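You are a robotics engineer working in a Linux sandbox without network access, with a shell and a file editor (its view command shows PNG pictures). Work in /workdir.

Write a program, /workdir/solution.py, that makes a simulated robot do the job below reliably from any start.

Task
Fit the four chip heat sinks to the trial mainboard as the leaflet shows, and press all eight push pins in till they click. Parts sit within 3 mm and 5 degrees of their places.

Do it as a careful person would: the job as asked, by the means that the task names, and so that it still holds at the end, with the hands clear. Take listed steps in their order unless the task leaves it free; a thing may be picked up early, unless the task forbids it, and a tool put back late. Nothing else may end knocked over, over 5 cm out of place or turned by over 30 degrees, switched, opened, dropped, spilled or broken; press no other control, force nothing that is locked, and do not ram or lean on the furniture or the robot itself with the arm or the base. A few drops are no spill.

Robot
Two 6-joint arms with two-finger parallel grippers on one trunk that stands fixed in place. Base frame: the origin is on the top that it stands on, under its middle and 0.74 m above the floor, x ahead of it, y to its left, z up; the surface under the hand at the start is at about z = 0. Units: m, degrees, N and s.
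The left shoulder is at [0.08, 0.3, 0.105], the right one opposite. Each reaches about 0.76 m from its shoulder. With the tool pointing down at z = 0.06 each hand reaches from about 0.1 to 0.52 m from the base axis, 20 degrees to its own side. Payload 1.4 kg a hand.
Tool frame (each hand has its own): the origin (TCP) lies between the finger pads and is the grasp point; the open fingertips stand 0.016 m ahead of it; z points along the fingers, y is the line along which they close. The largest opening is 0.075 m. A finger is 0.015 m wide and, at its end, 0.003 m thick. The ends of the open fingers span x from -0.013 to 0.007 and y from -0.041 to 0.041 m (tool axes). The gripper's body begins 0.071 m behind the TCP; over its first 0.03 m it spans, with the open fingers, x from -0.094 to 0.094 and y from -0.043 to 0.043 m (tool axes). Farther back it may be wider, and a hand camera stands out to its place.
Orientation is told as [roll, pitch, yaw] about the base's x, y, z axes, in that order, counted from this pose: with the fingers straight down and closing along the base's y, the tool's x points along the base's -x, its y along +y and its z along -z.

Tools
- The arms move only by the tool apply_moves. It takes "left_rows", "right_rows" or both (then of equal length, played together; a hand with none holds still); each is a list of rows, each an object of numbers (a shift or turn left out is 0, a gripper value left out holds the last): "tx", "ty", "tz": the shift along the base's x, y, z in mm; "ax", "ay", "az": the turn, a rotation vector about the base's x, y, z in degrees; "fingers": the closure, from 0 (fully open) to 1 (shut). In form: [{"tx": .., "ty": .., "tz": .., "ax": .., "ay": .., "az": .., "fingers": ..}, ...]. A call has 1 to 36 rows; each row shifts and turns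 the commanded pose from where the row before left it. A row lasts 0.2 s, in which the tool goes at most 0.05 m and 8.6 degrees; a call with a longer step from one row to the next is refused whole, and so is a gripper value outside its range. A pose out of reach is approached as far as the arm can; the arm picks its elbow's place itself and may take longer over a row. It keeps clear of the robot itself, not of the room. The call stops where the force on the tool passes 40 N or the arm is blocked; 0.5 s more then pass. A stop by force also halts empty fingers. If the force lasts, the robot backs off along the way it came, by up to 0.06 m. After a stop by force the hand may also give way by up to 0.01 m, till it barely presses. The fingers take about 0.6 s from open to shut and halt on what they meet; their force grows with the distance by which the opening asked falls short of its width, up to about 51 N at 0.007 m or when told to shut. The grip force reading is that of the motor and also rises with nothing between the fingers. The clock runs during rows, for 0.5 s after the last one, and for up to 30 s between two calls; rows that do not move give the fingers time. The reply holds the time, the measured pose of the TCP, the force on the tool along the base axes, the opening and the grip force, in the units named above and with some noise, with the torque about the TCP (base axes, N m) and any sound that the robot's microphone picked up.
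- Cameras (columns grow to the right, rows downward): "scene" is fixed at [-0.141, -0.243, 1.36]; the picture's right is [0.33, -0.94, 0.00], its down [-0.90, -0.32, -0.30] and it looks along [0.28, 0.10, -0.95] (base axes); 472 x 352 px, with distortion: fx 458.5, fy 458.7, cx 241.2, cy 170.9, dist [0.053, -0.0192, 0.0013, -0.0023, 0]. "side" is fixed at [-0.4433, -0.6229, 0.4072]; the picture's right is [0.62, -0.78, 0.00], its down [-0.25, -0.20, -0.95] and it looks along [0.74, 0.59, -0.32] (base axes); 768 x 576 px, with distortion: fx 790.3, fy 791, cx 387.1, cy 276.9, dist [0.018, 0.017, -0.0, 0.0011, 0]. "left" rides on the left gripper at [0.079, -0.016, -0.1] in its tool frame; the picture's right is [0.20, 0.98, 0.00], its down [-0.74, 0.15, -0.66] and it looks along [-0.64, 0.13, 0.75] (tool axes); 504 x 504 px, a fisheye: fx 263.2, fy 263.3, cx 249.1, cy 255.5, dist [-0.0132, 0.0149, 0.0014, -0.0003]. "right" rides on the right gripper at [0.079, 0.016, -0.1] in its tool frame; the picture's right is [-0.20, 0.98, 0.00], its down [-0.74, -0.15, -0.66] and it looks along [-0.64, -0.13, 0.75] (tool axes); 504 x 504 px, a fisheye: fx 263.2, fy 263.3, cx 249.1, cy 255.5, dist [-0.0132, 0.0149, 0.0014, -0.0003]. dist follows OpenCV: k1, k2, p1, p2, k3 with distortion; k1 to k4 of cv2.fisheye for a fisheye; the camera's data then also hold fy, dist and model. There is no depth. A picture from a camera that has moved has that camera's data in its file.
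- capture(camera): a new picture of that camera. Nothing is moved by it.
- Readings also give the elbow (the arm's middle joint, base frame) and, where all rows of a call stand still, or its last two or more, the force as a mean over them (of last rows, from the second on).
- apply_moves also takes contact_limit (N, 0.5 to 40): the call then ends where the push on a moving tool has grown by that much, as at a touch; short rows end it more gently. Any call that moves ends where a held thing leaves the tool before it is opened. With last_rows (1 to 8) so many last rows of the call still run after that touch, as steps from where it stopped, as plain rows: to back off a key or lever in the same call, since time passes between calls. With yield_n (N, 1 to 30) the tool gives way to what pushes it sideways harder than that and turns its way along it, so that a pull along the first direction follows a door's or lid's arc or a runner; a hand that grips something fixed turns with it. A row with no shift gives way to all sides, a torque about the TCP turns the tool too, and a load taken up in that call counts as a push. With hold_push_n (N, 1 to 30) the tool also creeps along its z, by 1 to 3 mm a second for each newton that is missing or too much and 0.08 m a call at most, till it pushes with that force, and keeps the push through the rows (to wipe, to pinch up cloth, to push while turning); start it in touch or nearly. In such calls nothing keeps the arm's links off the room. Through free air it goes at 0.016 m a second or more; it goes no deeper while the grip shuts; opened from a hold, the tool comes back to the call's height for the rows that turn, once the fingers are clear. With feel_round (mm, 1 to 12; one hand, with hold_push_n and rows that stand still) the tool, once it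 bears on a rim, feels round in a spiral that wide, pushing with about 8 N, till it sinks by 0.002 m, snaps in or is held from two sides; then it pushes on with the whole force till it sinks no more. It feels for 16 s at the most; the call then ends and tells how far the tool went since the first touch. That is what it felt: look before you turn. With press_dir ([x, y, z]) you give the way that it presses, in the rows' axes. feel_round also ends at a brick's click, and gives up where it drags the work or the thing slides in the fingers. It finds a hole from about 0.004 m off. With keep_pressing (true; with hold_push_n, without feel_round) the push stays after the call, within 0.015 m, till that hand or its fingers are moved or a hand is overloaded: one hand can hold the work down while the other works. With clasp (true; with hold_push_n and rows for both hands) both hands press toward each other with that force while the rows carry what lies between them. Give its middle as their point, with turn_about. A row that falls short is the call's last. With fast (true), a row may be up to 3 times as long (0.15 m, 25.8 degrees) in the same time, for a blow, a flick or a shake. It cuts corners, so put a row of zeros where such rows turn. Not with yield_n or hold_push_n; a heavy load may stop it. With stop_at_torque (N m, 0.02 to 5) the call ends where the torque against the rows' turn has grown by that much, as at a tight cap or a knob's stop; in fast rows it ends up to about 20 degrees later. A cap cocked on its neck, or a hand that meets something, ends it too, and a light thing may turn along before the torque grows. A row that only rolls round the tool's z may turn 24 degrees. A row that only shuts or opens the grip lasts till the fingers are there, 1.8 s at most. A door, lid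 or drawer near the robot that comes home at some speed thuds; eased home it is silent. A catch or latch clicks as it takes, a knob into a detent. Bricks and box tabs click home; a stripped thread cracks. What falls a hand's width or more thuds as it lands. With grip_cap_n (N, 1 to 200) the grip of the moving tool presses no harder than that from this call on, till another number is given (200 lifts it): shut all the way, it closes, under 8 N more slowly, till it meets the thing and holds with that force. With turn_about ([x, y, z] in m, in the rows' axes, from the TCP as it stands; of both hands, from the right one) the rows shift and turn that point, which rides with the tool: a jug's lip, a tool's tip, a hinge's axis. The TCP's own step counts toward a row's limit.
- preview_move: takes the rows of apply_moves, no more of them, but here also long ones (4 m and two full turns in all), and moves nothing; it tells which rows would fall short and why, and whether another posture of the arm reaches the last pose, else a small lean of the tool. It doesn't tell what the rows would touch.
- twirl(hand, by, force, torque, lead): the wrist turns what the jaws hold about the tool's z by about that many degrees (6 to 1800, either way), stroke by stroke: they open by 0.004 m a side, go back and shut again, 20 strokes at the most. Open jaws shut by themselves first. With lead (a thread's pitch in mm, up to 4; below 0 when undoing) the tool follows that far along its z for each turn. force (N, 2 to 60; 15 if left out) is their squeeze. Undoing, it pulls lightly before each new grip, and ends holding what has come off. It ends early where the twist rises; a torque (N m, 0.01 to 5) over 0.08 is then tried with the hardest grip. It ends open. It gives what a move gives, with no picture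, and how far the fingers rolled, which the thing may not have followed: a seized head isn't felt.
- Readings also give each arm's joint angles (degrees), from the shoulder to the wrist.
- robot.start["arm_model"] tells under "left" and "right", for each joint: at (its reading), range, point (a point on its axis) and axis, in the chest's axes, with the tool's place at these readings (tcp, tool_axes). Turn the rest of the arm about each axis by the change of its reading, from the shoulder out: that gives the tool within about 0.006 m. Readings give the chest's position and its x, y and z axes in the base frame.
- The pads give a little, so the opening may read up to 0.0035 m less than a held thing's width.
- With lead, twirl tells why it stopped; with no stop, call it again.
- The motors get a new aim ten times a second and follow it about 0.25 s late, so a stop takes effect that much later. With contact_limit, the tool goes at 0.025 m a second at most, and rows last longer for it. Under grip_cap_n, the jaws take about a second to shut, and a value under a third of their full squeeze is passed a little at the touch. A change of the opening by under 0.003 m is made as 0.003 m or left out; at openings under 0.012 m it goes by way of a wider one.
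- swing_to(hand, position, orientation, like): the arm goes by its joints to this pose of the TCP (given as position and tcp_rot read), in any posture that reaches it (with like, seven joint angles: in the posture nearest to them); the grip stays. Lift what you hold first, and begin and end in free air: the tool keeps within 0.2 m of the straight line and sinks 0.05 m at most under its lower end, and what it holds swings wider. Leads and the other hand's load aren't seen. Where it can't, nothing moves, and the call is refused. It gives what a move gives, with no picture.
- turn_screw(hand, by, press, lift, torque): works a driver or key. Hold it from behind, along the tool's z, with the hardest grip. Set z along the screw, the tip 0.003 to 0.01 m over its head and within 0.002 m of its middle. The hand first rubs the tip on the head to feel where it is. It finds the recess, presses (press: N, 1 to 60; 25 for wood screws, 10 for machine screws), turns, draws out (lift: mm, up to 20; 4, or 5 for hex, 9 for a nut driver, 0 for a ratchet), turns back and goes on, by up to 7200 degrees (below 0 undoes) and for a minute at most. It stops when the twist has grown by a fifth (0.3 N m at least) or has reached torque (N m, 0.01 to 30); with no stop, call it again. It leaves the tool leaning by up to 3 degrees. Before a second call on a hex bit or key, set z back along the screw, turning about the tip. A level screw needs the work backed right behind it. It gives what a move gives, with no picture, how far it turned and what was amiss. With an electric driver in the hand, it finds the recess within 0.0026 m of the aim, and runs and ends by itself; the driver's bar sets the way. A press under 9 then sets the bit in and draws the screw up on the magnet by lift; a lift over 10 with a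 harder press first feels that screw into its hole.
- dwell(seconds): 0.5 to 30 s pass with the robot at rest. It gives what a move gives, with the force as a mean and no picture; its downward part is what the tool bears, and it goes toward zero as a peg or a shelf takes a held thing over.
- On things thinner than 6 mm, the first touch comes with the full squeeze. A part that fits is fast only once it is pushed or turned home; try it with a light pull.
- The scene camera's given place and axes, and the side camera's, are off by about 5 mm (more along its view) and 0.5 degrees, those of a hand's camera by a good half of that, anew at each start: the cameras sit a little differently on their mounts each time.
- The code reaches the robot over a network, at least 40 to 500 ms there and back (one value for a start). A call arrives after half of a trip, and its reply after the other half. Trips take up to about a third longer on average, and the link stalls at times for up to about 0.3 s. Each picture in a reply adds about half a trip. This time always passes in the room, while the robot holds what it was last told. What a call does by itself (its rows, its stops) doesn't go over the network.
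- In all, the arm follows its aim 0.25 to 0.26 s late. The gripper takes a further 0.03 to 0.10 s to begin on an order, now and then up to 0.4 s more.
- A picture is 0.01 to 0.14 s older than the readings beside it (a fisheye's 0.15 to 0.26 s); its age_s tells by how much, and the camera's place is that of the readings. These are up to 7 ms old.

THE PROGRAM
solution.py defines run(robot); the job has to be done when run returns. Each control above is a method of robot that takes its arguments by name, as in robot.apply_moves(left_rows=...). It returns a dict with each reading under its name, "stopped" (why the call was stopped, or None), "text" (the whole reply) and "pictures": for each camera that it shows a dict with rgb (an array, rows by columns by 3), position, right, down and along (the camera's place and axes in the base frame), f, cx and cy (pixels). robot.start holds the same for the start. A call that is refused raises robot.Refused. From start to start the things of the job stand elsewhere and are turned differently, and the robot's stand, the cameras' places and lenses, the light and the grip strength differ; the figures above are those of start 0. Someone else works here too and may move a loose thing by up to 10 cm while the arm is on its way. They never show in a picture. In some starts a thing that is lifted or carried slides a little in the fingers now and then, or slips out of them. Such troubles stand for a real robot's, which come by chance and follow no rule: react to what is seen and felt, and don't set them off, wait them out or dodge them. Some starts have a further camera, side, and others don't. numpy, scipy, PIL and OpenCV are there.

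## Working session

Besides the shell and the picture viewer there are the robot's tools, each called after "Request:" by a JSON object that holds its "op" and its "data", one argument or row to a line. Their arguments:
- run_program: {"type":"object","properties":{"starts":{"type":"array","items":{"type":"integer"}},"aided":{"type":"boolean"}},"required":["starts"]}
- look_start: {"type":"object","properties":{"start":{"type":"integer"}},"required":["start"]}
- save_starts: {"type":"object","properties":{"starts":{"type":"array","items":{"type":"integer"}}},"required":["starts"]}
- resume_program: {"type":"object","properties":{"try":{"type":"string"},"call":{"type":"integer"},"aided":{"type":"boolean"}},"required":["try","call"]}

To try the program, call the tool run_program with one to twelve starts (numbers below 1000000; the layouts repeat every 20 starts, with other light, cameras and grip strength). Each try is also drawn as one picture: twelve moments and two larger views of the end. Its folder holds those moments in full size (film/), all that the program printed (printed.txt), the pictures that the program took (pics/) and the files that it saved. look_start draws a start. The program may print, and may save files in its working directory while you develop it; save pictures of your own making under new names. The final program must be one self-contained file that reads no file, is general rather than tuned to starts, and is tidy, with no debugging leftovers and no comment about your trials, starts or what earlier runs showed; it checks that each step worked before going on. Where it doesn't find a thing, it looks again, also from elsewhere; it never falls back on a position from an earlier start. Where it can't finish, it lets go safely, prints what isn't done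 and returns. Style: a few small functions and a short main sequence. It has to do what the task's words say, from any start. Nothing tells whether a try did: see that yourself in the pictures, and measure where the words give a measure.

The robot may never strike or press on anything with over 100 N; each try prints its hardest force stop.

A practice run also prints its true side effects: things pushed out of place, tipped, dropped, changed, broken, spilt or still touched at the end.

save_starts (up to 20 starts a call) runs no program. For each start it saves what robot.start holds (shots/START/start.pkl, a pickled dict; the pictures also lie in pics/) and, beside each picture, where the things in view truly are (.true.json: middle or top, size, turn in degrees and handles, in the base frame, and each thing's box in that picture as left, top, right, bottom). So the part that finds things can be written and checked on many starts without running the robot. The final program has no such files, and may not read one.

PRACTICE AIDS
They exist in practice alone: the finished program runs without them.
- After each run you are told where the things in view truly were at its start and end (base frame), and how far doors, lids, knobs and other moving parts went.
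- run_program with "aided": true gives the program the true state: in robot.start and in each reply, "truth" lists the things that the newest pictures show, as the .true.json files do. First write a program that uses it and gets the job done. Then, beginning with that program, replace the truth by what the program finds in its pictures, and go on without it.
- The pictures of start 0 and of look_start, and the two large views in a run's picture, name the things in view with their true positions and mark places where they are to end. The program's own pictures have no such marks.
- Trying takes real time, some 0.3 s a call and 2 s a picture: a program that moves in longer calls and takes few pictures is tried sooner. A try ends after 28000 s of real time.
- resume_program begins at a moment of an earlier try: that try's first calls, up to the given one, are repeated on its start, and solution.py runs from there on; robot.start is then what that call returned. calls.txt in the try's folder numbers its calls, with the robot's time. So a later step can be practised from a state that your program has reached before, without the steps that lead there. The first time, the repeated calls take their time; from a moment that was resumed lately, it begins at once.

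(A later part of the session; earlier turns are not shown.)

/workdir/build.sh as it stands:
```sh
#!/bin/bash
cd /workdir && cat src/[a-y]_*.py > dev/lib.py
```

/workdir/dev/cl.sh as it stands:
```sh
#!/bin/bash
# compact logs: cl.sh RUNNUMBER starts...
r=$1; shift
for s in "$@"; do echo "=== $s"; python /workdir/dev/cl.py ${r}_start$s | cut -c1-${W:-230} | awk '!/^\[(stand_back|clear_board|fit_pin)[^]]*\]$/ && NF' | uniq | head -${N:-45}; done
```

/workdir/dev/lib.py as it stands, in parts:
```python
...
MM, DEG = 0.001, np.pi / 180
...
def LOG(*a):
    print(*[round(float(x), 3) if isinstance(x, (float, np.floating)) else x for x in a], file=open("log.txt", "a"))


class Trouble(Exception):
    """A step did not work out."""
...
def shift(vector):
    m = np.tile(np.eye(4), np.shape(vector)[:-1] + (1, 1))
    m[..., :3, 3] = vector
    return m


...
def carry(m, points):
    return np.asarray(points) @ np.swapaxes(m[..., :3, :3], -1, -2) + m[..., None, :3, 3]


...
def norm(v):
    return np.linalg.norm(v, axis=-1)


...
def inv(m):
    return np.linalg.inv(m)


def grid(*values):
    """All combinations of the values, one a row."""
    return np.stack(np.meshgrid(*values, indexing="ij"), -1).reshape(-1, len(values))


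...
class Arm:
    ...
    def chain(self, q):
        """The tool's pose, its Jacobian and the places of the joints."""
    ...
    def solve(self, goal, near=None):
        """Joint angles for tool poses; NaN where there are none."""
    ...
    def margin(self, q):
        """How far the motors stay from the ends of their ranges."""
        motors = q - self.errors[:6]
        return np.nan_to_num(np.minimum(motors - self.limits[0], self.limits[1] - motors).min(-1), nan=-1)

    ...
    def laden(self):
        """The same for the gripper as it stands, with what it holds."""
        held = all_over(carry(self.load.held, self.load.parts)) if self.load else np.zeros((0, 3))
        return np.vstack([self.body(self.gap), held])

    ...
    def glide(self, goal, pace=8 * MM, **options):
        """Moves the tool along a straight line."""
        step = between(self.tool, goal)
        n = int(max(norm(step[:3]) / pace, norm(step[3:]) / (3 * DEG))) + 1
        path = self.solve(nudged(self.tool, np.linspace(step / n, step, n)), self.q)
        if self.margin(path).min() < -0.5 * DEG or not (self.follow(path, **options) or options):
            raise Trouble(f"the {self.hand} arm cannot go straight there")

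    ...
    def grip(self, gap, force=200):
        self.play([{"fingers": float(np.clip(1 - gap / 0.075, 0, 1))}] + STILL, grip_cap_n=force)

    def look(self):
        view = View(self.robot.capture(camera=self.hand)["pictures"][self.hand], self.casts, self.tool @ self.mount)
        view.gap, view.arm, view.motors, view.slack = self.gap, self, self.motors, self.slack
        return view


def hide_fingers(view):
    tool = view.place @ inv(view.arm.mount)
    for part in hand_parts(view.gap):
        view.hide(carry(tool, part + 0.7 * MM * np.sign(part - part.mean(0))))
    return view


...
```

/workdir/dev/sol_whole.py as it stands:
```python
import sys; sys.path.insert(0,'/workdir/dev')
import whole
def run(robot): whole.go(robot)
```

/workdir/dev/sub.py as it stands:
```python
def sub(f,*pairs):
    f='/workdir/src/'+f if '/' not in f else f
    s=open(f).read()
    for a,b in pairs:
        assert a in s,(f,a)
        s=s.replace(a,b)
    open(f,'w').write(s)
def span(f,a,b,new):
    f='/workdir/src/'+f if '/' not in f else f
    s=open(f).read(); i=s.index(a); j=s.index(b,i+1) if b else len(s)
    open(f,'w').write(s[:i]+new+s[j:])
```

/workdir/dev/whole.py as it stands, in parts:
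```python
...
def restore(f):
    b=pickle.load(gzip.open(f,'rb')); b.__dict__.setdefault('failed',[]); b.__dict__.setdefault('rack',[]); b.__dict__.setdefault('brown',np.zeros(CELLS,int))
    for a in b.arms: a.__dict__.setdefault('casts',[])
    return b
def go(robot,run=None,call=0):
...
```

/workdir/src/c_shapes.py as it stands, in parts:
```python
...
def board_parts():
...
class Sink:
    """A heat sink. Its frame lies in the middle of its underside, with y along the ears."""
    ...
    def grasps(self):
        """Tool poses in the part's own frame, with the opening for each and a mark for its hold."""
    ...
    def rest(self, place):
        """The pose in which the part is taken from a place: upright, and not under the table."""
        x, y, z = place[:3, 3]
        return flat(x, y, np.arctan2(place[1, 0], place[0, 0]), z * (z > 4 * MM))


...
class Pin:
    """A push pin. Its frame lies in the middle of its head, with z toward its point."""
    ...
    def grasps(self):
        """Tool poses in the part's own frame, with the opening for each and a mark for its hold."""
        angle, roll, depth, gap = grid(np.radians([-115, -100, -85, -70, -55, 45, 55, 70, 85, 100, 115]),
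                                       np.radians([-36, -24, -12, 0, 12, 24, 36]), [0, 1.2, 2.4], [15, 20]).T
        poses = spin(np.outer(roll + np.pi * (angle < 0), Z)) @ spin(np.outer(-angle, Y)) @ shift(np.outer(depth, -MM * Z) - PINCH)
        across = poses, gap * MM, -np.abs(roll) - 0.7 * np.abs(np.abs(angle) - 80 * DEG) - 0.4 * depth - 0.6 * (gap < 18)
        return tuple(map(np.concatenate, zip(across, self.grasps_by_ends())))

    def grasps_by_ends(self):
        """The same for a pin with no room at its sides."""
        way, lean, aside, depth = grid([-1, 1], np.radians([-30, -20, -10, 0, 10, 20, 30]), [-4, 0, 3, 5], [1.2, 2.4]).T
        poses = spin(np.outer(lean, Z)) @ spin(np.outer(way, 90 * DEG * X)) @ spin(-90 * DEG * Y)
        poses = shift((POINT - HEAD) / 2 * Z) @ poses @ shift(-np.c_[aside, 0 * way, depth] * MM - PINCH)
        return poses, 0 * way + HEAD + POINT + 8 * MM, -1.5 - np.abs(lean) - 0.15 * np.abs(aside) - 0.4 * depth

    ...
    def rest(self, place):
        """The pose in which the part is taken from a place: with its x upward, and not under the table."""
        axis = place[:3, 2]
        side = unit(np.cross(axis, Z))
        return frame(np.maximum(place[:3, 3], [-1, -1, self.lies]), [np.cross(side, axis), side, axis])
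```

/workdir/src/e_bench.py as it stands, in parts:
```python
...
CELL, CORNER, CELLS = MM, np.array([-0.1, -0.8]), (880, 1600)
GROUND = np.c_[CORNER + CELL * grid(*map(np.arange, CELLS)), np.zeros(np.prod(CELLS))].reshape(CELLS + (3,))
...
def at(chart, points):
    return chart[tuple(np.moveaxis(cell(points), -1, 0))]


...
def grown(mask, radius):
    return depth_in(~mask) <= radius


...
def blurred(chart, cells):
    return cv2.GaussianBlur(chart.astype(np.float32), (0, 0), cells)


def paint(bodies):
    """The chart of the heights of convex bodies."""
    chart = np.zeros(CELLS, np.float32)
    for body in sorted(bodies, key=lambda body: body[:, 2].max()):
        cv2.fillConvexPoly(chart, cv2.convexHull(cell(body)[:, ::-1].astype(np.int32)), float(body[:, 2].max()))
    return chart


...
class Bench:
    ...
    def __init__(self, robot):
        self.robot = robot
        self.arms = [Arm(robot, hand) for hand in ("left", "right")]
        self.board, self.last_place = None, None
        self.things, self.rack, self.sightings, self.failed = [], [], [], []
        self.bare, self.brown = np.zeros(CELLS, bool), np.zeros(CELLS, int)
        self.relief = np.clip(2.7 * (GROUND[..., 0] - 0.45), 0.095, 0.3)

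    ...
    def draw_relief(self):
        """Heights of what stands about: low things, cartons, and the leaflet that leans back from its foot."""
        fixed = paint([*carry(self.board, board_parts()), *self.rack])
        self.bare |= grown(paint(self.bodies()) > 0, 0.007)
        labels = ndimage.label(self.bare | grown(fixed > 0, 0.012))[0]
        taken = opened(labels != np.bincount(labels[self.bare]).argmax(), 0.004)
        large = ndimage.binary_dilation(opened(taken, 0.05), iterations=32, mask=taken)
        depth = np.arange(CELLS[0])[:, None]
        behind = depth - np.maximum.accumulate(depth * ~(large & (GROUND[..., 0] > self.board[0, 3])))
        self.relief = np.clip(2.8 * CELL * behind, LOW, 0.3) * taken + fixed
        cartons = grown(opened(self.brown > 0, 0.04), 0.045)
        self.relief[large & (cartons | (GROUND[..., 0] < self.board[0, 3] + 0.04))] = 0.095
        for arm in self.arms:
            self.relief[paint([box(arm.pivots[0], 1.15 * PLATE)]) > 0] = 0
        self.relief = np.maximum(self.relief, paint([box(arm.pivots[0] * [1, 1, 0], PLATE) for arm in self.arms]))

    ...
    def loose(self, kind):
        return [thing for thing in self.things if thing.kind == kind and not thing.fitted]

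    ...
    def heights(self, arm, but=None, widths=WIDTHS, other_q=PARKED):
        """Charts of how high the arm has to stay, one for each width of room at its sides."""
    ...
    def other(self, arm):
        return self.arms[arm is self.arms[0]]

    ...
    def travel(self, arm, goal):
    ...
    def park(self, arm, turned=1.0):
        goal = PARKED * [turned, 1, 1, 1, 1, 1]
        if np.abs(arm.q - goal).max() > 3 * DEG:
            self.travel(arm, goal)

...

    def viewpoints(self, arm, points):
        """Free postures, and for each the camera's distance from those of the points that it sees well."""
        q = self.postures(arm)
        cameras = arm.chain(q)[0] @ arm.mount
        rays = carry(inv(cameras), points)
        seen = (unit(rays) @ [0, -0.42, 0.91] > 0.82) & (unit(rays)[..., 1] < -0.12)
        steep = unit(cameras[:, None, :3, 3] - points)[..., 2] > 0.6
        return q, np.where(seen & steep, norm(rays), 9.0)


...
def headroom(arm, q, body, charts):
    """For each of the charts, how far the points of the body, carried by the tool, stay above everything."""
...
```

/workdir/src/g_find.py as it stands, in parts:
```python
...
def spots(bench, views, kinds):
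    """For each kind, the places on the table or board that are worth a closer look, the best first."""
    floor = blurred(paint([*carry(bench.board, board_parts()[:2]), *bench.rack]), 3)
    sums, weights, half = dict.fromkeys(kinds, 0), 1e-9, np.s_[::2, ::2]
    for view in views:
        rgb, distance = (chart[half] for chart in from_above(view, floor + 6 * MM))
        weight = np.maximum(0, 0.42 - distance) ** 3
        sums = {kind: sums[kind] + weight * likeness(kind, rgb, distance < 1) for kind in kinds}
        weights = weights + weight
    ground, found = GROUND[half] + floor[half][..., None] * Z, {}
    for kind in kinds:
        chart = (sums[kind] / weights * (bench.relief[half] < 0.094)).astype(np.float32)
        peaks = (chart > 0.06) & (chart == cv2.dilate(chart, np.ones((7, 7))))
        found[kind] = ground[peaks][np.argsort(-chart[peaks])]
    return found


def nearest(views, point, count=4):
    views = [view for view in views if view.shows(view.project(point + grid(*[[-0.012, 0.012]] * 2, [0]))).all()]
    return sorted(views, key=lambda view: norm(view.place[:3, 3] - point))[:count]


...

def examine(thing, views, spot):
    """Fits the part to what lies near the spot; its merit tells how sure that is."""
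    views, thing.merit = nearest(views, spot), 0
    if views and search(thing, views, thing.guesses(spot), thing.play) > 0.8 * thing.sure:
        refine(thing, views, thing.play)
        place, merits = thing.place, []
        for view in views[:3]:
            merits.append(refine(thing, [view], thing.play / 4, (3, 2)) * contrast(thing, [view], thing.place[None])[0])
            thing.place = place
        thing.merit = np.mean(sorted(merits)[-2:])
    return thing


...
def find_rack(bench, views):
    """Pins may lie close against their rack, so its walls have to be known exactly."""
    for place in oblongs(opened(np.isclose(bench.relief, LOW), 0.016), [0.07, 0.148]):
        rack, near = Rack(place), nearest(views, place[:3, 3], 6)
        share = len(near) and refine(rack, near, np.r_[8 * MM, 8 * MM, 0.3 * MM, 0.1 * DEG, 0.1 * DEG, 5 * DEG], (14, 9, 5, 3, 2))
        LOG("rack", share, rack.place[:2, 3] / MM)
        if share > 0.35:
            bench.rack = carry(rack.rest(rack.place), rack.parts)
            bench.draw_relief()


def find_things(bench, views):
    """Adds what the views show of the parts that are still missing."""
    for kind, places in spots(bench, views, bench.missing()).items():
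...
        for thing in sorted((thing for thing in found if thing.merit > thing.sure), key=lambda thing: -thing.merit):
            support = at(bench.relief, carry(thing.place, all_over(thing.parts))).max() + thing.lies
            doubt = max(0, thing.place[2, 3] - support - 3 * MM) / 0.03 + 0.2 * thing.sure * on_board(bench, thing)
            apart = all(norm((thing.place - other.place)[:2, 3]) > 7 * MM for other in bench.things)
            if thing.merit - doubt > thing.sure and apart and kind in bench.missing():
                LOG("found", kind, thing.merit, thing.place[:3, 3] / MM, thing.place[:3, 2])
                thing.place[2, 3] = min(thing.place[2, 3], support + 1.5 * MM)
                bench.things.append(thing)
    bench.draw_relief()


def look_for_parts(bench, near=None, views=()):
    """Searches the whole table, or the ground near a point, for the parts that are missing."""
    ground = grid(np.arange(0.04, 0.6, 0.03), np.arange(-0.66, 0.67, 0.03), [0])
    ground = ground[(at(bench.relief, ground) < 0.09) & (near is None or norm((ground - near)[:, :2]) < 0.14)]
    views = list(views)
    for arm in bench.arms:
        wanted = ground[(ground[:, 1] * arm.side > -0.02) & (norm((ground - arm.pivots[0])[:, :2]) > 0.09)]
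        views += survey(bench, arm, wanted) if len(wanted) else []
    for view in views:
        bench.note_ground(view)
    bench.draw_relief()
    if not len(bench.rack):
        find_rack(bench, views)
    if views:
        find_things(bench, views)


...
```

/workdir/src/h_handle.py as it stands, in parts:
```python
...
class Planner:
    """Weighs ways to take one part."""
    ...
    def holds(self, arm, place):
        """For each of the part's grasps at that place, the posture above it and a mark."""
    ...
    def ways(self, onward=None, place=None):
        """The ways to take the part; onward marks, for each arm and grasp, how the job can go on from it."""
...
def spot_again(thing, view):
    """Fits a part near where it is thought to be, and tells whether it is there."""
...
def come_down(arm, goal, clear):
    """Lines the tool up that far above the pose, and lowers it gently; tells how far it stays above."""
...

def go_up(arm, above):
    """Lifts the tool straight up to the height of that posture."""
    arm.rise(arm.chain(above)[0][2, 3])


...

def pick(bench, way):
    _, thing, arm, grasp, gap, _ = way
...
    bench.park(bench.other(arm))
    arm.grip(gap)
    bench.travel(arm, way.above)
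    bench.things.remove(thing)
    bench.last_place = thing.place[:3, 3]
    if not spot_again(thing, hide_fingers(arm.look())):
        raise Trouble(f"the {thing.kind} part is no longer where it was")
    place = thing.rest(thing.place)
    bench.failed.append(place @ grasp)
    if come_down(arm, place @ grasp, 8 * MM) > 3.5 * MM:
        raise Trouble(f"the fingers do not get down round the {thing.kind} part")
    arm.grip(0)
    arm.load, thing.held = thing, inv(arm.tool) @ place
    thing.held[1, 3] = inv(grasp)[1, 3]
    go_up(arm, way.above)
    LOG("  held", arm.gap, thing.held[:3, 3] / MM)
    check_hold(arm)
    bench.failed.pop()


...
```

View /workdir/o.png

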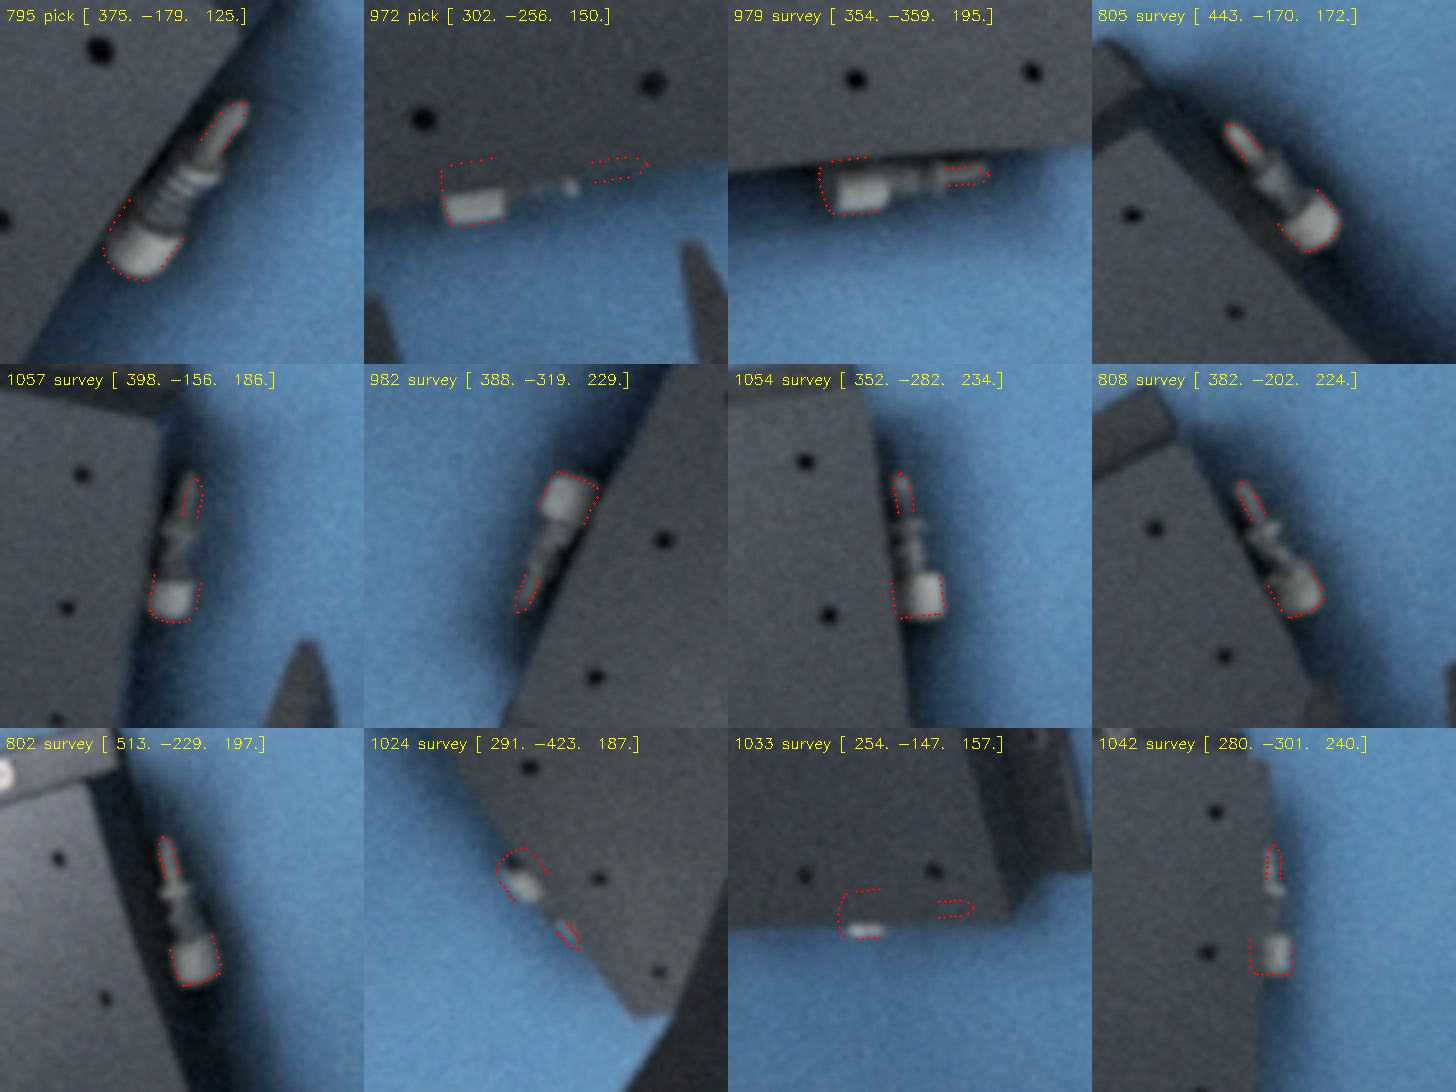

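```bash
cd /workdir && python - <<'E'
import sys; sys.path.insert(0,'dev')
from sub import *
sub('c_shapes.py',('[-4, 0, 3, 5], [1.2, 2.4]','[-4, 0, 3, 9], [1.2, 2.4]'),('- 0.15 * np.abs(aside) -','- 0.1 * np.abs(aside) -'))
sub('e_bench.py',('self.things, self.rack, self.sightings, self.failed = [], [], [], []','self.things, self.sightings, self.failed = [], [], []'),
('self.bare, self.brown = np.zeros(CELLS, bool), np.zeros(CELLS, int)','self.bare, self.brown, self.rack = (np.zeros(CELLS, kind) for kind in (bool, int, np.float32))'),
('fixed = paint([*carry(self.board, board_parts()), *self.rack])','fixed = paint(carry(self.board, board_parts())) + self.rack'),
('''    def viewpoints(''','''    def hidden(self, points, cameras):
        """Whether the rack stands between points on the table and the cameras."""
        rays = cameras[..., :3, 3] - points
        return at(self.rack, points + rays * 0.015 / rays[..., 2:]) > points[..., 2] + 0.01

    def viewpoints('''),
('''        return q, np.where(seen & steep, norm(rays), 9.0)''','''        return q, np.where(seen & steep & ~self.hidden(points, cameras[:, None]), norm(rays), 9.0)'''))
sub('g_find.py',('blurred(paint([*carry(bench.board, board_parts()[:2]), *bench.rack]), 3)','blurred(paint(carry(bench.board, board_parts()[:2])) + bench.rack, 3)'),
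('bench.rack = carry(rack.rest(rack.place), rack.parts)','bench.rack = paint(carry(rack.rest(rack.place), rack.parts))'),
('if not len(bench.rack):','if not bench.rack.any():'),
('''        found = [examine(Pin() if kind == "pin" else Sink(kind), views, spot) for spot in places[:90 if kind == "pin" else 25]]''',
'''        found = [examine(kind, [view for view in views if not bench.hidden(spot, view.place)], spot)
                 for spot in places[:90 if kind == "pin" else 25]]'''),
('''def examine(thing, views, spot):
    """Fits the part to what lies near the spot; its merit tells how sure that is."""
    views, thing.merit = nearest(views, spot), 0
''','''def examine(kind, views, spot):
    """The best fit of a part of that kind near the spot; its merit tells how sure that is."""
    thing, views = Pin() if kind == "pin" else Sink(kind), nearest(views, spot)
    thing.merit = 0
'''),
('''    ground = grid(np.arange(0.04, 0.6, 0.03), np.arange(-0.66, 0.67, 0.03), [0])
''','''    by_rack = GROUND[grown(bench.rack > 0.01, 5 * MM) & ~grown(bench.rack > 0.01, 4 * MM)][::10]
    ground = np.vstack([grid(np.arange(0.04, 0.6, 0.03), np.arange(-0.66, 0.67, 0.03), [0]), by_rack])
'''))
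span('h_handle.py','def pick(','    arm.grip(0)','''def look_at(bench, arm, thing, above):
    """Ends in the posture above the part, and tells whether the part is there; looks over the rack if need be."""
    tool, point = arm.chain(above)[0], thing.place[:3, 3]
    aside = arm.solve(shift((point - (tool @ arm.mount)[:3, 3]) * [0.9, 0.9, 0] + 0.01 * Z) @ tool, above)
    hidden = bench.hidden(point, tool @ arm.mount) and headroom(arm, aside, arm.laden(), bench.heights(arm))[-1] > 0.01
    bench.travel(arm, aside if hidden else above)
    view = hide_fingers(arm.look())
    if hidden:
        bench.travel(arm, above)
    return spot_again(thing, view)


def pick(bench, way):
    _, thing, arm, grasp, gap, above = way
    LOG("pick", thing.kind, arm.hand, np.abs(thing.grasps()[0] - grasp).sum((1, 2)).argmin(), way.mark, thing.place[:3, 3] / MM, arm.margin(np.array([above, arm.solve(thing.rest(thing.place) @ grasp, above)])) / DEG)
    bench.park(bench.other(arm))
    arm.grip(gap)
    there = look_at(bench, arm, thing, above)
    bench.things.remove(thing)
    bench.last_place = thing.place[:3, 3]
    if not there:
        raise Trouble(f"the {thing.kind} part is no longer where it was")
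    place = thing.rest(thing.place)
    bench.failed.append(place @ grasp)
    if thing.kind == "pin" and inv(grasp)[0, 3] > 2 * MM:  # the fingers come down beside a wall and slide up to it
        arm.glide(shift(8 * MM * Z) @ place @ grasp)
        grasp = grasp @ shift((inv(grasp)[0, 3] - 1.5 * MM) * X)
    if come_down(arm, place @ grasp, 8 * MM) > 3.5 * MM:
        raise Trouble(f"the fingers do not get down round the {thing.kind} part")
''')
sub('h_handle.py',('go_up(arm, way.above)','go_up(arm, above)'))
sub('/workdir/dev/whole.py',("b.__dict__.setdefault('rack',[]);","b.__dict__.setdefault('rack',[]); b.rack=b.rack if np.shape(b.rack)==CELLS else paint(b.rack);"))
E
./build.sh; grep -n "fit_pin" runs/055_start49/log.txt | sed -n 4p; python - <<'E'
import sys; sys.path+=['/workdir/dev','/workdir']
from whole import *
b=restore('/workdir/runs/055_start49/ck_518.gz'); t=min(b.things,key=lambda t:norm(t.place[:3,3]-[.198,-.329,0])); a=b.arms[1]
g=t.rest(t.place)@t.grasps()[0][312]; ab,m=Planner(b,t).holds(a,t.rest(t.place)); q=a.solve(g); print(m[312],q/DEG,ab[312]/DEG,a.margin(q)/DEG,a.margin(ab[312])/DEG,a.limits/DEG)
b=restore('/workdir/runs/055_start48/ck_964.gz'); t=b.loose('pin')[0]
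print([(w.arm.hand[0],round(float(w.mark),1),(inv(w.grasp)[:3,3]/MM).round(1).tolist()) for w in sorted(Planner(b,t).ways(),key=lambda w:-w.mark)[:5]])
E
grep -A3 "pick pin right 312" runs/055_start49/log.txt | grep -A2 "19[78]\." | cut -c1-120
cat > solution.py <<'E'
import sys; sys.path.insert(0,'/workdir/dev')
import whole
def run(robot): whole.go(robot,'055_start48',964)
E
```

```text
194:== fit_pin call 568 cpu 101
2.9778269523604024 [-11.42   3.81 131.98  59.98  90.04  -0.16] [-11.43   0.43 127.77  67.57  90.04  -0.16] 26.252102551059597 18.660447307306512 [[-148.  -88.    2.  -88.    2. -118.]
 [ 173.  118.  175.   88.  178.  118.]]
[('r', 0.4, [7.0, -11.5, 12.5]), ('r', 0.2, [7.0, -11.5, 12.5]), ('r', -0.1, [7.0, -11.5, 13.7]), ('r', -0.2, [7.0, -11.5, 13.7]), ('r', -0.2, [7.0, -11.5, 13.7])]
pick pin right 312 2.698 [ 198.44 -329.12    5.71]
anchor True [-1.6   0.5  -0.7   0.03  0.2   0.  ]
  spot 1.0 0.837 [ 1.23 -0.37 -0.12 -2.97 -3.15  1.18]
```

Request:
{"op": "resume_program", "data": {
  "try": "055_start48",
  "call": 964
}}

```text
start 48: the program ran to its end; ended at 2136 s after 81 calls; force stops 0; side effects: none; picture: runs/056_start48/film.png
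truly, at the start (base frame, m): chip heat sink middle [0.165, 0.216, 0.013], turned 109.0 degrees; chip heat sink middle [0.481, 0.31, 0.009], turned -52.0 degrees; chip heat sink middle [0.397, 0.141, 0.012], turned -156.0 degrees; chip heat sink middle [0.343, 0.242, 0.008], turned -135.0 degrees; push pin middle [0.372, 0.044, 0.015], turned 147.0 degrees; push pin middle [0.474, -0.251, 0.004], turned 48.0 degrees; push pin middle [0.227, -0.219, 0.004], turned -21.0 degrees; push pin middle [0.174, -0.391, 0.004], turned 23.0 degrees; push pin middle [0.505, -0.072, 0.004], turned -19.0 degrees; push pin middle [0.198, -0.099, 0.004], turned -105.0 degrees; push pin middle [0.484, -0.205, 0.004], turned 9.0 degrees; push pin middle [0.452, -0.374, 0.004], turned -47.0 degrees; carton middle [0.48, 0.475, 0.045], turned 0.0 degrees; carton middle [0.48, -0.555, 0.045], turned 0.0 degrees; trial mainboard leaflet middle [0.631, -0.038, 0.133], turned -89.0 degrees; carton middle [0.48, 0.705, 0.045], turned 0.0 degrees
truly, at the end (base frame, m): chip heat sink middle [0.4, 0.008, 0.026], turned 90.0 degrees; chip heat sink middle [0.402, -0.11, 0.022], turned -90.0 degrees; chip heat sink middle [0.318, 0.014, 0.025], turned -90.0 degrees; chip heat sink middle [0.32, -0.104, 0.021], turned 90.0 degrees; push pin middle [0.32, -0.017, 0.021], turned 112.0 degrees; push pin middle [0.32, -0.146, 0.021], turned -7.0 degrees; push pin middle [0.409, -0.03, 0.021], turned -158.0 degrees; push pin middle [0.398, -0.143, 0.021], turned -76.0 degrees; push pin middle [0.32, -0.062, 0.021], turned 119.0 degrees; push pin middle [0.391, 0.046, 0.021], turned -142.0 degrees; push pin middle [0.316, 0.045, 0.021], turned -105.0 degrees; push pin middle [0.406, -0.077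, 0.021], turned 173.0 degrees; carton middle [0.48, -0.555, 0.045], turned 0.0 degrees; carton middle [0.48, 0.475, 0.045], turned 0.0 degrees; carton middle [0.48, 0.705, 0.045], turned 0.0 degrees
0 troubles; All four sinks are seated and all eight pins have clicked.
```

```bash
cd /workdir && dev/cl.sh 056 48; grep "down\|held" runs/056_start48/log.txt | head
```

```text
=== 48
 pick pin r #548 m0.4 @380,-289,6 s0.85/0.74 h30:2.8,11.2 SET m3.3 @205,-35
 pick pin l #354 m3.3 @205,-35,7 s1.00/0.40 moved-4,-2 h9:-0.9,9.6 sw85 ih1.00 P33°(0.5,9.2)
  ins m3.3 @-40,-96 e73 |10.9~5 |5.5 2.7/12N -2.0/13N*
  down True
  down [ 1.13  0.83 -1.04] [2.9, -0.2, 3.4]
  held 0.03 [  2.84 -11.5   11.22]
set down 3.334 [205.   -35.     7.01]
  down True
  down [0.07 0.13 0.43] [-0.5, 0.8, 3.8]
  down True
  down [ 0.61  1.03 -0.94] [-0.4, -0.2, 2.6]
  held 0.009 [-0.91  0.    9.63]
```

```bash
cd /workdir && grep -n "reach" runs/055_start4[6-9]/tap.txt | grep -v preview | cut -c1-330; grep -n "left the\|leaves\|slip\|thud" runs/055_start4[6-9]/tap.txt | cut -c1-400; sed -i "s/ \+arm.margin(np.array(\[above, arm.solve(thing.rest(thing.place) @ grasp, above)\])) \/ DEG)/)/; s/thing.place\[:3, 3\] \/ MM,)/thing.place[:3, 3] \/ MM)/" src/h_handle.py; grep -n 'LOG("pick"' src/h_handle.py; ./build.sh; cp dev/sol_whole.py solution.py
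```

```text
runs/055_start49/tap.txt:575:575 apply_moves {'right_rows': 5} None [0.1933, -0.3296, 0.031] [1.9, -0.4, -0.1] 0.0204 0.0 ["right hand out of reach, approached as far as the arm can: row 3 (row 3: the arm would meet the robot's body; short by 0.004 m and 1.0 degrees)"]
runs/055_start46/tap.txt:967:967 apply_moves {'left_rows': 27} stopped in row 10 (left hand): the held thing left the tool; the commanded pose is now the measured one [0.2922, -0.0314, 0.1032] [-0.3, 0.2, -1.2] 0.0 41.3 ['stopped in row 10 (left hand): the held thing left the tool; the commanded pose is now the measured one']
188:    LOG("pick", thing.kind, arm.hand, np.abs(thing.grasps()[0] - grasp).sum((1, 2)).argmin(), way.mark, thing.place[:3, 3] / MM)
```

Request:
{"op": "run_program", "data": {
  "starts": [50,51,52,53],
  "aided": true
}}

```text
start 50: the program ran to its end; ended at 2172 s after 1172 calls; force stops 0; side effects: none; picture: runs/057_start50/film.png
truly, at the start (base frame, m): chip heat sink middle [0.529, 0.284, 0.013], turned 57.0 degrees; chip heat sink middle [0.346, 0.247, 0.009], turned -36.0 degrees; chip heat sink middle [0.167, 0.146, 0.012], turned -145.0 degrees; chip heat sink middle [0.19, 0.039, 0.008], turned -50.0 degrees; push pin middle [0.33, -0.383, 0.004], turned -61.0 degrees; push pin middle [0.255, -0.182, 0.004], turned 89.0 degrees; push pin middle [0.467, 0.011, 0.008], turned -13.0 degrees; push pin middle [0.469, -0.344, 0.004], turned -26.0 degrees; push pin middle [0.242, -0.308, 0.004], turned -104.0 degrees; push pin middle [0.283, -0.023, 0.015], turned -180.0 degrees; push pin middle [0.442, -0.219, 0.004], turned 28.0 degrees; push pin middle [0.386, -0.203, 0.004], turned 64.0 degrees; carton middle [0.48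, -0.505, 0.045], turned 0.0 degrees; carton middle [0.48, 0.525, 0.045], turned 0.0 degrees; trial mainboard leaflet middle [0.615, 0.003, 0.133], turned -93.0 degrees
truly, at the end (base frame, m): chip heat sink middle [0.4, 0.058, 0.026], turned -90.0 degrees; chip heat sink middle [0.402, -0.06, 0.022], turned -90.0 degrees; chip heat sink middle [0.318, 0.064, 0.025], turned 90.0 degrees; chip heat sink middle [0.32, -0.054, 0.021], turned -90.0 degrees; push pin middle [0.32, -0.012, 0.021], turned 91.0 degrees; push pin middle [0.406, -0.027, 0.021], turned -75.0 degrees; push pin middle [0.32, -0.096, 0.021], turned -68.0 degrees; push pin middle [0.391, 0.096, 0.021], turned -172.0 degrees; push pin middle [0.316, 0.095, 0.021], turned -164.0 degrees; push pin middle [0.409, 0.02, 0.021], turned 165.0 degrees; push pin middle [0.398, -0.093, 0.021], turned 75.0 degrees; push pin middle [0.32, 0.033, 0.021], turned 172.0 degrees; carton middle [0.48, 0.525, 0.045], turned 0.0 degrees; carton middle [0.48, -0.505, 0.045], turned 0.0 degrees; carton middle [0.48, 0.755, 0.045], turned 0.0 degrees
5 troubles; All four sinks are seated and all eight pins have clicked.

start 51: the program ran to its end; ended at 1372 s after 722 calls; force stops 0; side effects: none; picture: runs/057_start51/film.png
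truly, at the start (base frame, m): chip heat sink middle [0.439, 0.273, 0.013], turned 158.0 degrees; chip heat sink middle [0.101, 0.129, 0.009], turned -74.0 degrees; chip heat sink middle [0.396, 0.391, 0.012], turned 131.0 degrees; chip heat sink middle [0.336, 0.256, 0.008], turned -86.0 degrees; push pin middle [0.175, -0.207, 0.004], turned -10.0 degrees; push pin middle [0.261, -0.275, 0.004], turned 80.0 degrees; push pin middle [0.269, -0.143, 0.004], turned -122.0 degrees; push pin middle [0.432, -0.327, 0.004], turned -126.0 degrees; push pin middle [0.172, -0.148, 0.004], turned 125.0 degrees; push pin middle [0.172, -0.071, 0.004], turned -63.0 degrees; push pin middle [0.482, -0.034, 0.004], turned -153.0 degrees; push pin middle [0.216, -0.308, 0.004], turned -102.0 degrees; carton middle [0.48, -0.455, 0.045], turned 0.0 degrees; carton middle [0.48, 0.575, 0.045], turned 0.0 degrees; trial mainboard leaflet middle [0.628, 0.06, 0.133], turned -89.0 degrees
truly, at the end (base frame, m): chip heat sink middle [0.4, 0.108, 0.026], turned 90.0 degrees; chip heat sink middle [0.402, -0.01, 0.022], turned -90.0 degrees; chip heat sink middle [0.318, 0.114, 0.025], turned 90.0 degrees; chip heat sink middle [0.32, -0.004, 0.021], turned 90.0 degrees; push pin middle [0.391, 0.146, 0.021], turned -75.0 degrees; push pin middle [0.316, 0.145, 0.021], turned -173.0 degrees; push pin middle [0.409, 0.07, 0.021], turned -157.0 degrees; push pin middle [0.398, -0.043, 0.021], turned -113.0 degrees; push pin middle [0.32, 0.083, 0.021], turned 168.0 degrees; push pin middle [0.406, 0.023, 0.021], turned 149.0 degrees; push pin middle [0.32, -0.046, 0.021], turned -23.0 degrees; push pin middle [0.32, 0.038, 0.021], turned 120.0 degrees; carton middle [0.48, 0.575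, 0.045], turned 0.0 degrees; carton middle [0.48, -0.455, 0.045], turned 0.0 degrees
0 troubles; All four sinks are seated and all eight pins have clicked.

start 52: the program ran to its end; ended at 1410 s after 737 calls; force stops 0; side effects: none; picture: runs/057_start52/film.png
truly, at the start (base frame, m): chip heat sink middle [0.369, -0.029, 0.013], turned -32.0 degrees; chip heat sink middle [0.498, 0.097, 0.009], turned -177.0 degrees; chip heat sink middle [0.171, -0.182, 0.012], turned 166.0 degrees; chip heat sink middle [0.176, -0.041, 0.008], turned 152.0 degrees; push pin middle [0.251, -0.421, 0.004], turned -74.0 degrees; push pin middle [0.216, -0.373, 0.004], turned 137.0 degrees; push pin middle [0.419, -0.392, 0.007], turned -119.0 degrees; push pin middle [0.494, -0.383, 0.004], turned -58.0 degrees; push pin middle [0.264, -0.477, 0.004], turned 27.0 degrees; push pin middle [0.291, -0.625, 0.004], turned 92.0 degrees; push pin middle [0.503, -0.236, 0.004], turned -5.0 degrees; push pin middle [0.31, -0.418, 0.004], turned 10.0 degrees; carton middle [0.48, 0.275, 0.045], turned 0.0 degrees; trial mainboard leaflet middle [0.624, -0.24, 0.133], turned -90.0 degrees; carton middle [0.48, 0.505, 0.045], turned 0.0 degrees; slide-on fan middle [0.468, 0.72, 0.042], turned -90.0 degrees
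truly, at the end (base frame, m): chip heat sink middle [0.4, -0.192, 0.026], turned -90.0 degrees; chip heat sink middle [0.402, -0.31, 0.022], turned -90.0 degrees; chip heat sink middle [0.318, -0.186, 0.025], turned -90.0 degrees; chip heat sink middle [0.32, -0.304, 0.021], turned 90.0 degrees; push pin middle [0.409, -0.23, 0.021], turned -157.0 degrees; push pin middle [0.391, -0.154, 0.021], turned 158.0 degrees; push pin middle [0.316, -0.155, 0.021], turned 128.0 degrees; push pin middle [0.32, -0.346, 0.021], turned 106.0 degrees; push pin middle [0.32, -0.217, 0.021], turned 166.0 degrees; push pin middle [0.398, -0.343, 0.021], turned -74.0 degrees; push pin middle [0.406, -0.277, 0.021], turned 151.0 degrees; push pin middle [0.32, -0.262, 0.021], turned -180.0 degrees; fin pack middle [0.285, 0.725, 0.01], turned -90.0 degrees; fin pack middle [0.373, 0.725, 0.01], turned -90.0 degrees; fin pack middle [0.285, 0.845, 0.01], turned -90.0 degrees; carton middle [0.48, 0.505, 0.045], turned 0.0 degrees
1 troubles; All four sinks are seated and all eight pins have clicked.

start 53: the program ran to its end; ended at 1917 s after 866 calls; force stops 0; side effects: none; picture: runs/057_start53/film.png
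truly, at the start (base frame, m): chip heat sink middle [0.417, 0.309, 0.013], turned 179.0 degrees; chip heat sink middle [0.45, 0.132, 0.009], turned -140.0 degrees; chip heat sink middle [0.206, 0.178, 0.012], turned -155.0 degrees; chip heat sink middle [0.326, 0.128, 0.008], turned -135.0 degrees; push pin middle [0.119, -0.132, 0.004], turned 17.0 degrees; push pin middle [0.467, -0.402, 0.004], turned 94.0 degrees; push pin middle [0.227, -0.263, 0.004], turned -107.0 degrees; push pin middle [0.247, -0.207, 0.004], turned -75.0 degrees; push pin middle [0.139, -0.052, 0.004], turned -86.0 degrees; push pin middle [0.406, -0.257, 0.004], turned 159.0 degrees; push pin middle [0.257, -0.122, 0.01], turned -125.0 degrees; push pin middle [0.39, -0.182, 0.011], turned -20.0 degrees; carton middle [0.48, 0.475, 0.045], turned 0.0 degrees; carton middle [0.48, -0.555, 0.045], turned 0.0 degrees; trial mainboard leaflet middle [0.611, -0.042, 0.133], turned -90.0 degrees; carton middle [0.48, 0.705, 0.045], turned 0.0 degrees
truly, at the end (base frame, m): chip heat sink middle [0.4, 0.008, 0.026], turned 90.0 degrees; chip heat sink middle [0.402, -0.11, 0.022], turned -90.0 degrees; chip heat sink middle [0.318, 0.014, 0.025], turned 90.0 degrees; chip heat sink middle [0.32, -0.104, 0.021], turned 90.0 degrees; push pin middle [0.32, -0.062, 0.021], turned 105.0 degrees; push pin middle [0.32, -0.146, 0.021], turned -166.0 degrees; push pin middle [0.406, -0.077, 0.021], turned -74.0 degrees; push pin middle [0.398, -0.143, 0.021], turned -75.0 degrees; push pin middle [0.32, -0.017, 0.021], turned 171.0 degrees; push pin middle [0.391, 0.046, 0.021], turned 156.0 degrees; push pin middle [0.409, -0.03, 0.021], turned -158.0 degrees; push pin middle [0.316, 0.045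, 0.021], turned 135.0 degrees; carton middle [0.48, -0.555, 0.045], turned 0.0 degrees; carton middle [0.48, 0.475, 0.045], turned 0.0 degrees
3 troubles; All four sinks are seated and all eight pins have clicked.
```

```bash
cd /workdir && cat > dev/cs.sh <<'E'
#!/bin/bash
# very compact: only the lines that show something unusual
r=$1; shift
for s in "$@"; do echo "=== $s"; python /workdir/dev/cl.py ${r}_start$s | cut -c1-${W:-200} | awk 'NR==1 || /TROUBLE|search|cut short|Trace|Error|board!/ || / m-/ || / m0\./ || (/ins / && (!/\*$/ || gsub(/\|/,"|")>2)) || (/seat/ && (gsub(/\|/,"|")>1 || !/ok/)) {print}' | uniq | head -${N:-30}; echo "picks: $(grep -c '^pick' /workdir/runs/${r}_start$s/log.txt) sinks: $(grep -c '^seat' /workdir/runs/${r}_start$s/log.txt) inserts: $(grep -c '^insert' /workdir/runs/${r}_start$s/log.txt)"; done
E
chmod +x dev/cs.sh; dev/cs.sh 057 50 51 52 53
```

```text
=== 50
 rms0.53/10 rms0.70/20 rack0.49 Fpin:0.94 Fpin:0.93 Fpin:0.93 Fpin:0.92 Fpin:0.89 Fpin:0.87 Fpin:0.87 Fblack:0.74 Fgold:0.78 Fblue:0.61 Fsilver:0.56
search ['pin'] None
TROUBLE the pin part is no longer where it was
search ['pin'] [0.2 0.04 0. ] Fpin:0.86
search ['pin'] None
TROUBLE no more pins are in sight
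search ['pin'] [0.2 0.03 0.01]
search ['pin'] None
TROUBLE no more pins are in sight
search ['pin'] [0.2 0.03 0.01] Fpin:0.56
TROUBLE the pin part cannot be taken where it lies
search ['pin'] [-0.09 0. -0. ] Fpin:0.69
TROUBLE the pin part cannot be taken where it lies
search ['pin'] [0.34 0.09 0.01]
search ['pin'] None Fpin:0.79
picks: 18 sinks: 4 inserts: 8
=== 51
 rms0.52/10 rms0.56/20 A5 rack0.56 Fpin:0.91 Fpin:0.88 Fpin:0.88 Fpin:0.86 Fpin:0.83 Fpin:0.82 Fpin:0.81 Fpin:0.79 Fblack:0.70 Fgold:0.68 Fblue:0.52 Fsilver:0.37
 pick gold r #84 m3.2 @102,130,1 s0.88/0.76 d2.3,0.8,0.6 h39:0.9,21.3 seat m3.3 ih0.82(0.1,-0.7,-0°) |L2.9 ih0.84(-0.5,0.8,-0°) |L-1.7 ok0.87(0.4,0.8,-0.3,0°)
  ins m1.6 @31,96 e47 board!0.31 |6.6~6 ih1.00(0.1,0.2,-1°) P34°(-0.4,10.6)
  ins m1.6 @31,96 e44 board!0.31 |8.5~5 7.0~5 5.6/12N 3.8/19N 1.4/21N 6.8 A8 ih1.00(-0.1,0.1,-1°) P33°(-0.5,10.7)
  ins m1.6 @31,96 e41 board!0.30 |5.8 2.8~4 1.5/13N -3.6/16N*
picks: 13 sinks: 4 inserts: 10
=== 52
 A4 rms0.51/10 rms0.59/20 rack0.62 rack0.06 Fpin:0.93 Fpin:0.92 Fpin:0.90 Fpin:0.89 Fpin:0.89 Fpin:0.88 Fpin:0.85 Fpin:0.81 Fblack:0.63 Fgold:0.74 Fblue:0.55 Fsilver:0.45
TROUBLE the pin part is no longer where it was
search ['pin'] [ 0.27 -0. 0.01] Fpin:0.89
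picks: 16 sinks: 4 inserts: 8
=== 53
 rms0.59/10 rms0.64/20 rack0.57 Fpin:0.94 Fpin:0.93 Fpin:0.92 Fpin:0.89 Fpin:0.88 Fpin:0.84 Fpin:0.82 Fpin:0.82 Fblack:0.70 Fgold:0.79 Fblue:0.54 Fsilver:0.51
TROUBLE the left arm cannot go straight there
search ['pin'] [ 0.11 -0.14 0.01] Fpin:0.94
TROUBLE the pin part is no longer where it was
search ['pin'] [0.17 0.07 0.01] Fpin:0.88
  ins m2.6 @-44,95 e91 board!0.44 |5.5 3.3 2.2/12N -2.6/16N*
TROUBLE the left arm cannot go straight there
search ['pin'] [ 0.11 -0.14 0.01] Fpin:0.91
picks: 19 sinks: 4 inserts: 8
```

```bash
cd /workdir && grep "^found\|^pick" runs/057_start50/log.txt | grep pin | cut -c1-90 | sed -n '1,12p;18,40p'; grep -n "reach" runs/057_start53/tap.txt | grep -v preview | cut -c1-330; grep -B3 "cannot go" runs/057_start53/log.txt | cut -c1-120; grep -B4 "no longer" runs/057_start5[023]/log.txt | grep "set down\|spot\|pick" | cut -c1-150
```

```text
found pin 0.936 [ 317.94 -385.82    5.85] [ 0.97  0.22 -0.1 ]
found pin 0.93 [ 241.91 -184.71    4.  ] [ 0.95  0.29 -0.08]
found pin 0.928 [ 392.21 -209.44    3.3 ] [-0.75  0.66 -0.04]
found pin 0.918 [ 430.82 -222.76    5.3 ] [ 0.87  0.48 -0.1 ]
found pin 0.893 [279.48 -32.54  15.03] [-0.04  1.   -0.05]
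found pin 0.874 [ 468.56 -331.23    7.13] [-0.16 -0.98 -0.09]
found pin 0.868 [ 249.85 -305.79    9.75] [-0.94 -0.17 -0.29]
pick pin left 354 1.939 [279.48 -32.54  15.03]
pick pin right 354 2.704 [ 468.56 -331.23    7.13]
pick pin left 354 2.704 [169.44 -69.45   7.16]
pick pin right 312 2.698 [ 249.85 -305.79    9.75]
pick pin right 354 2.604 [ 392.21 -209.44    3.3 ]
pick pin right 354 3.334 [204.05  35.42   4.49]
found pin 0.856 [202.6   34.62   6.49] [ 0.87 -0.49 -0.11]
pick pin right 354 3.334 [202.6   34.62   6.49]
found pin 0.558 [-94.65   2.67  -1.44] [-0.87  0.49  0.02]
found pin 0.687 [341.88  92.7   14.46] [-0.98  0.12 -0.15]
found pin 0.792 [453.64  15.34  13.66] [ 0.86 -0.2  -0.48]
pick pin left 180 1.672 [453.64  15.34  13.66]
pick pin right 354 3.334 [204.62 -35.68   8.74]
381:381 apply_moves {'left_rows': 6} None [0.0982, -0.1593, 0.0455] [0.7, -0.5, 1.2] 0.0199 0.1 ["left hand out of reach, approached as far as the arm can: row 3 (row 3: the arm would meet the robot's body; short by 0.005 m and 1.0 degrees)"]
691:691 apply_moves {'left_rows': 6} None [0.097, -0.1577, 0.044] [0.7, 1.1, 0.3] 0.0205 0.1 ["left hand out of reach, approached as far as the arm can: row 3 (row 3: the arm would meet the robot's body; short by 0.003 m and 0.0 degrees)"]
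anchor True [-0.3   1.4  -0.8   0.19  0.04 -0.  ]
pick pin left 354 2.704 [ 107.61 -134.89    6.7 ]
  spot 0.939 0.802 [ 0.64 -0.89 -1.21  0.6  -1.98  0.68]
TROUBLE the left arm cannot go straight there
--
pick pin left 354 1.813 [ 107.82 -134.93    6.44]
anchor True [ 0.   -0.2  -2.6   0.24 -0.15 -0.2 ]
  spot 1.0 0.835 [-0.31 -0.89 -1.01  0.62 -2.03  0.72]
TROUBLE the left arm cannot go straight there
runs/057_start50/log.txt-pick pin right 354 3.334 [204.05  35.42   4.49]
runs/057_start50/log.txt-  spot 0.97 0.176 [-1.84 -0.06 -0.56  5.1  -5.05 -0.93]
runs/057_start52/log.txt-pick pin right 354 2.704 [275.25   0.     5.46]
runs/057_start52/log.txt-  spot 0.909 0.208 [-3.96 -2.57  0.47 -0.73  7.6   4.05]
runs/057_start53/log.txt-pick pin left 354 2.704 [169.25  69.29   5.22]
runs/057_start53/log.txt-  spot 0.0 0.016 [-0.78  4.57  0.47  5.6   2.37 -4.24]
```

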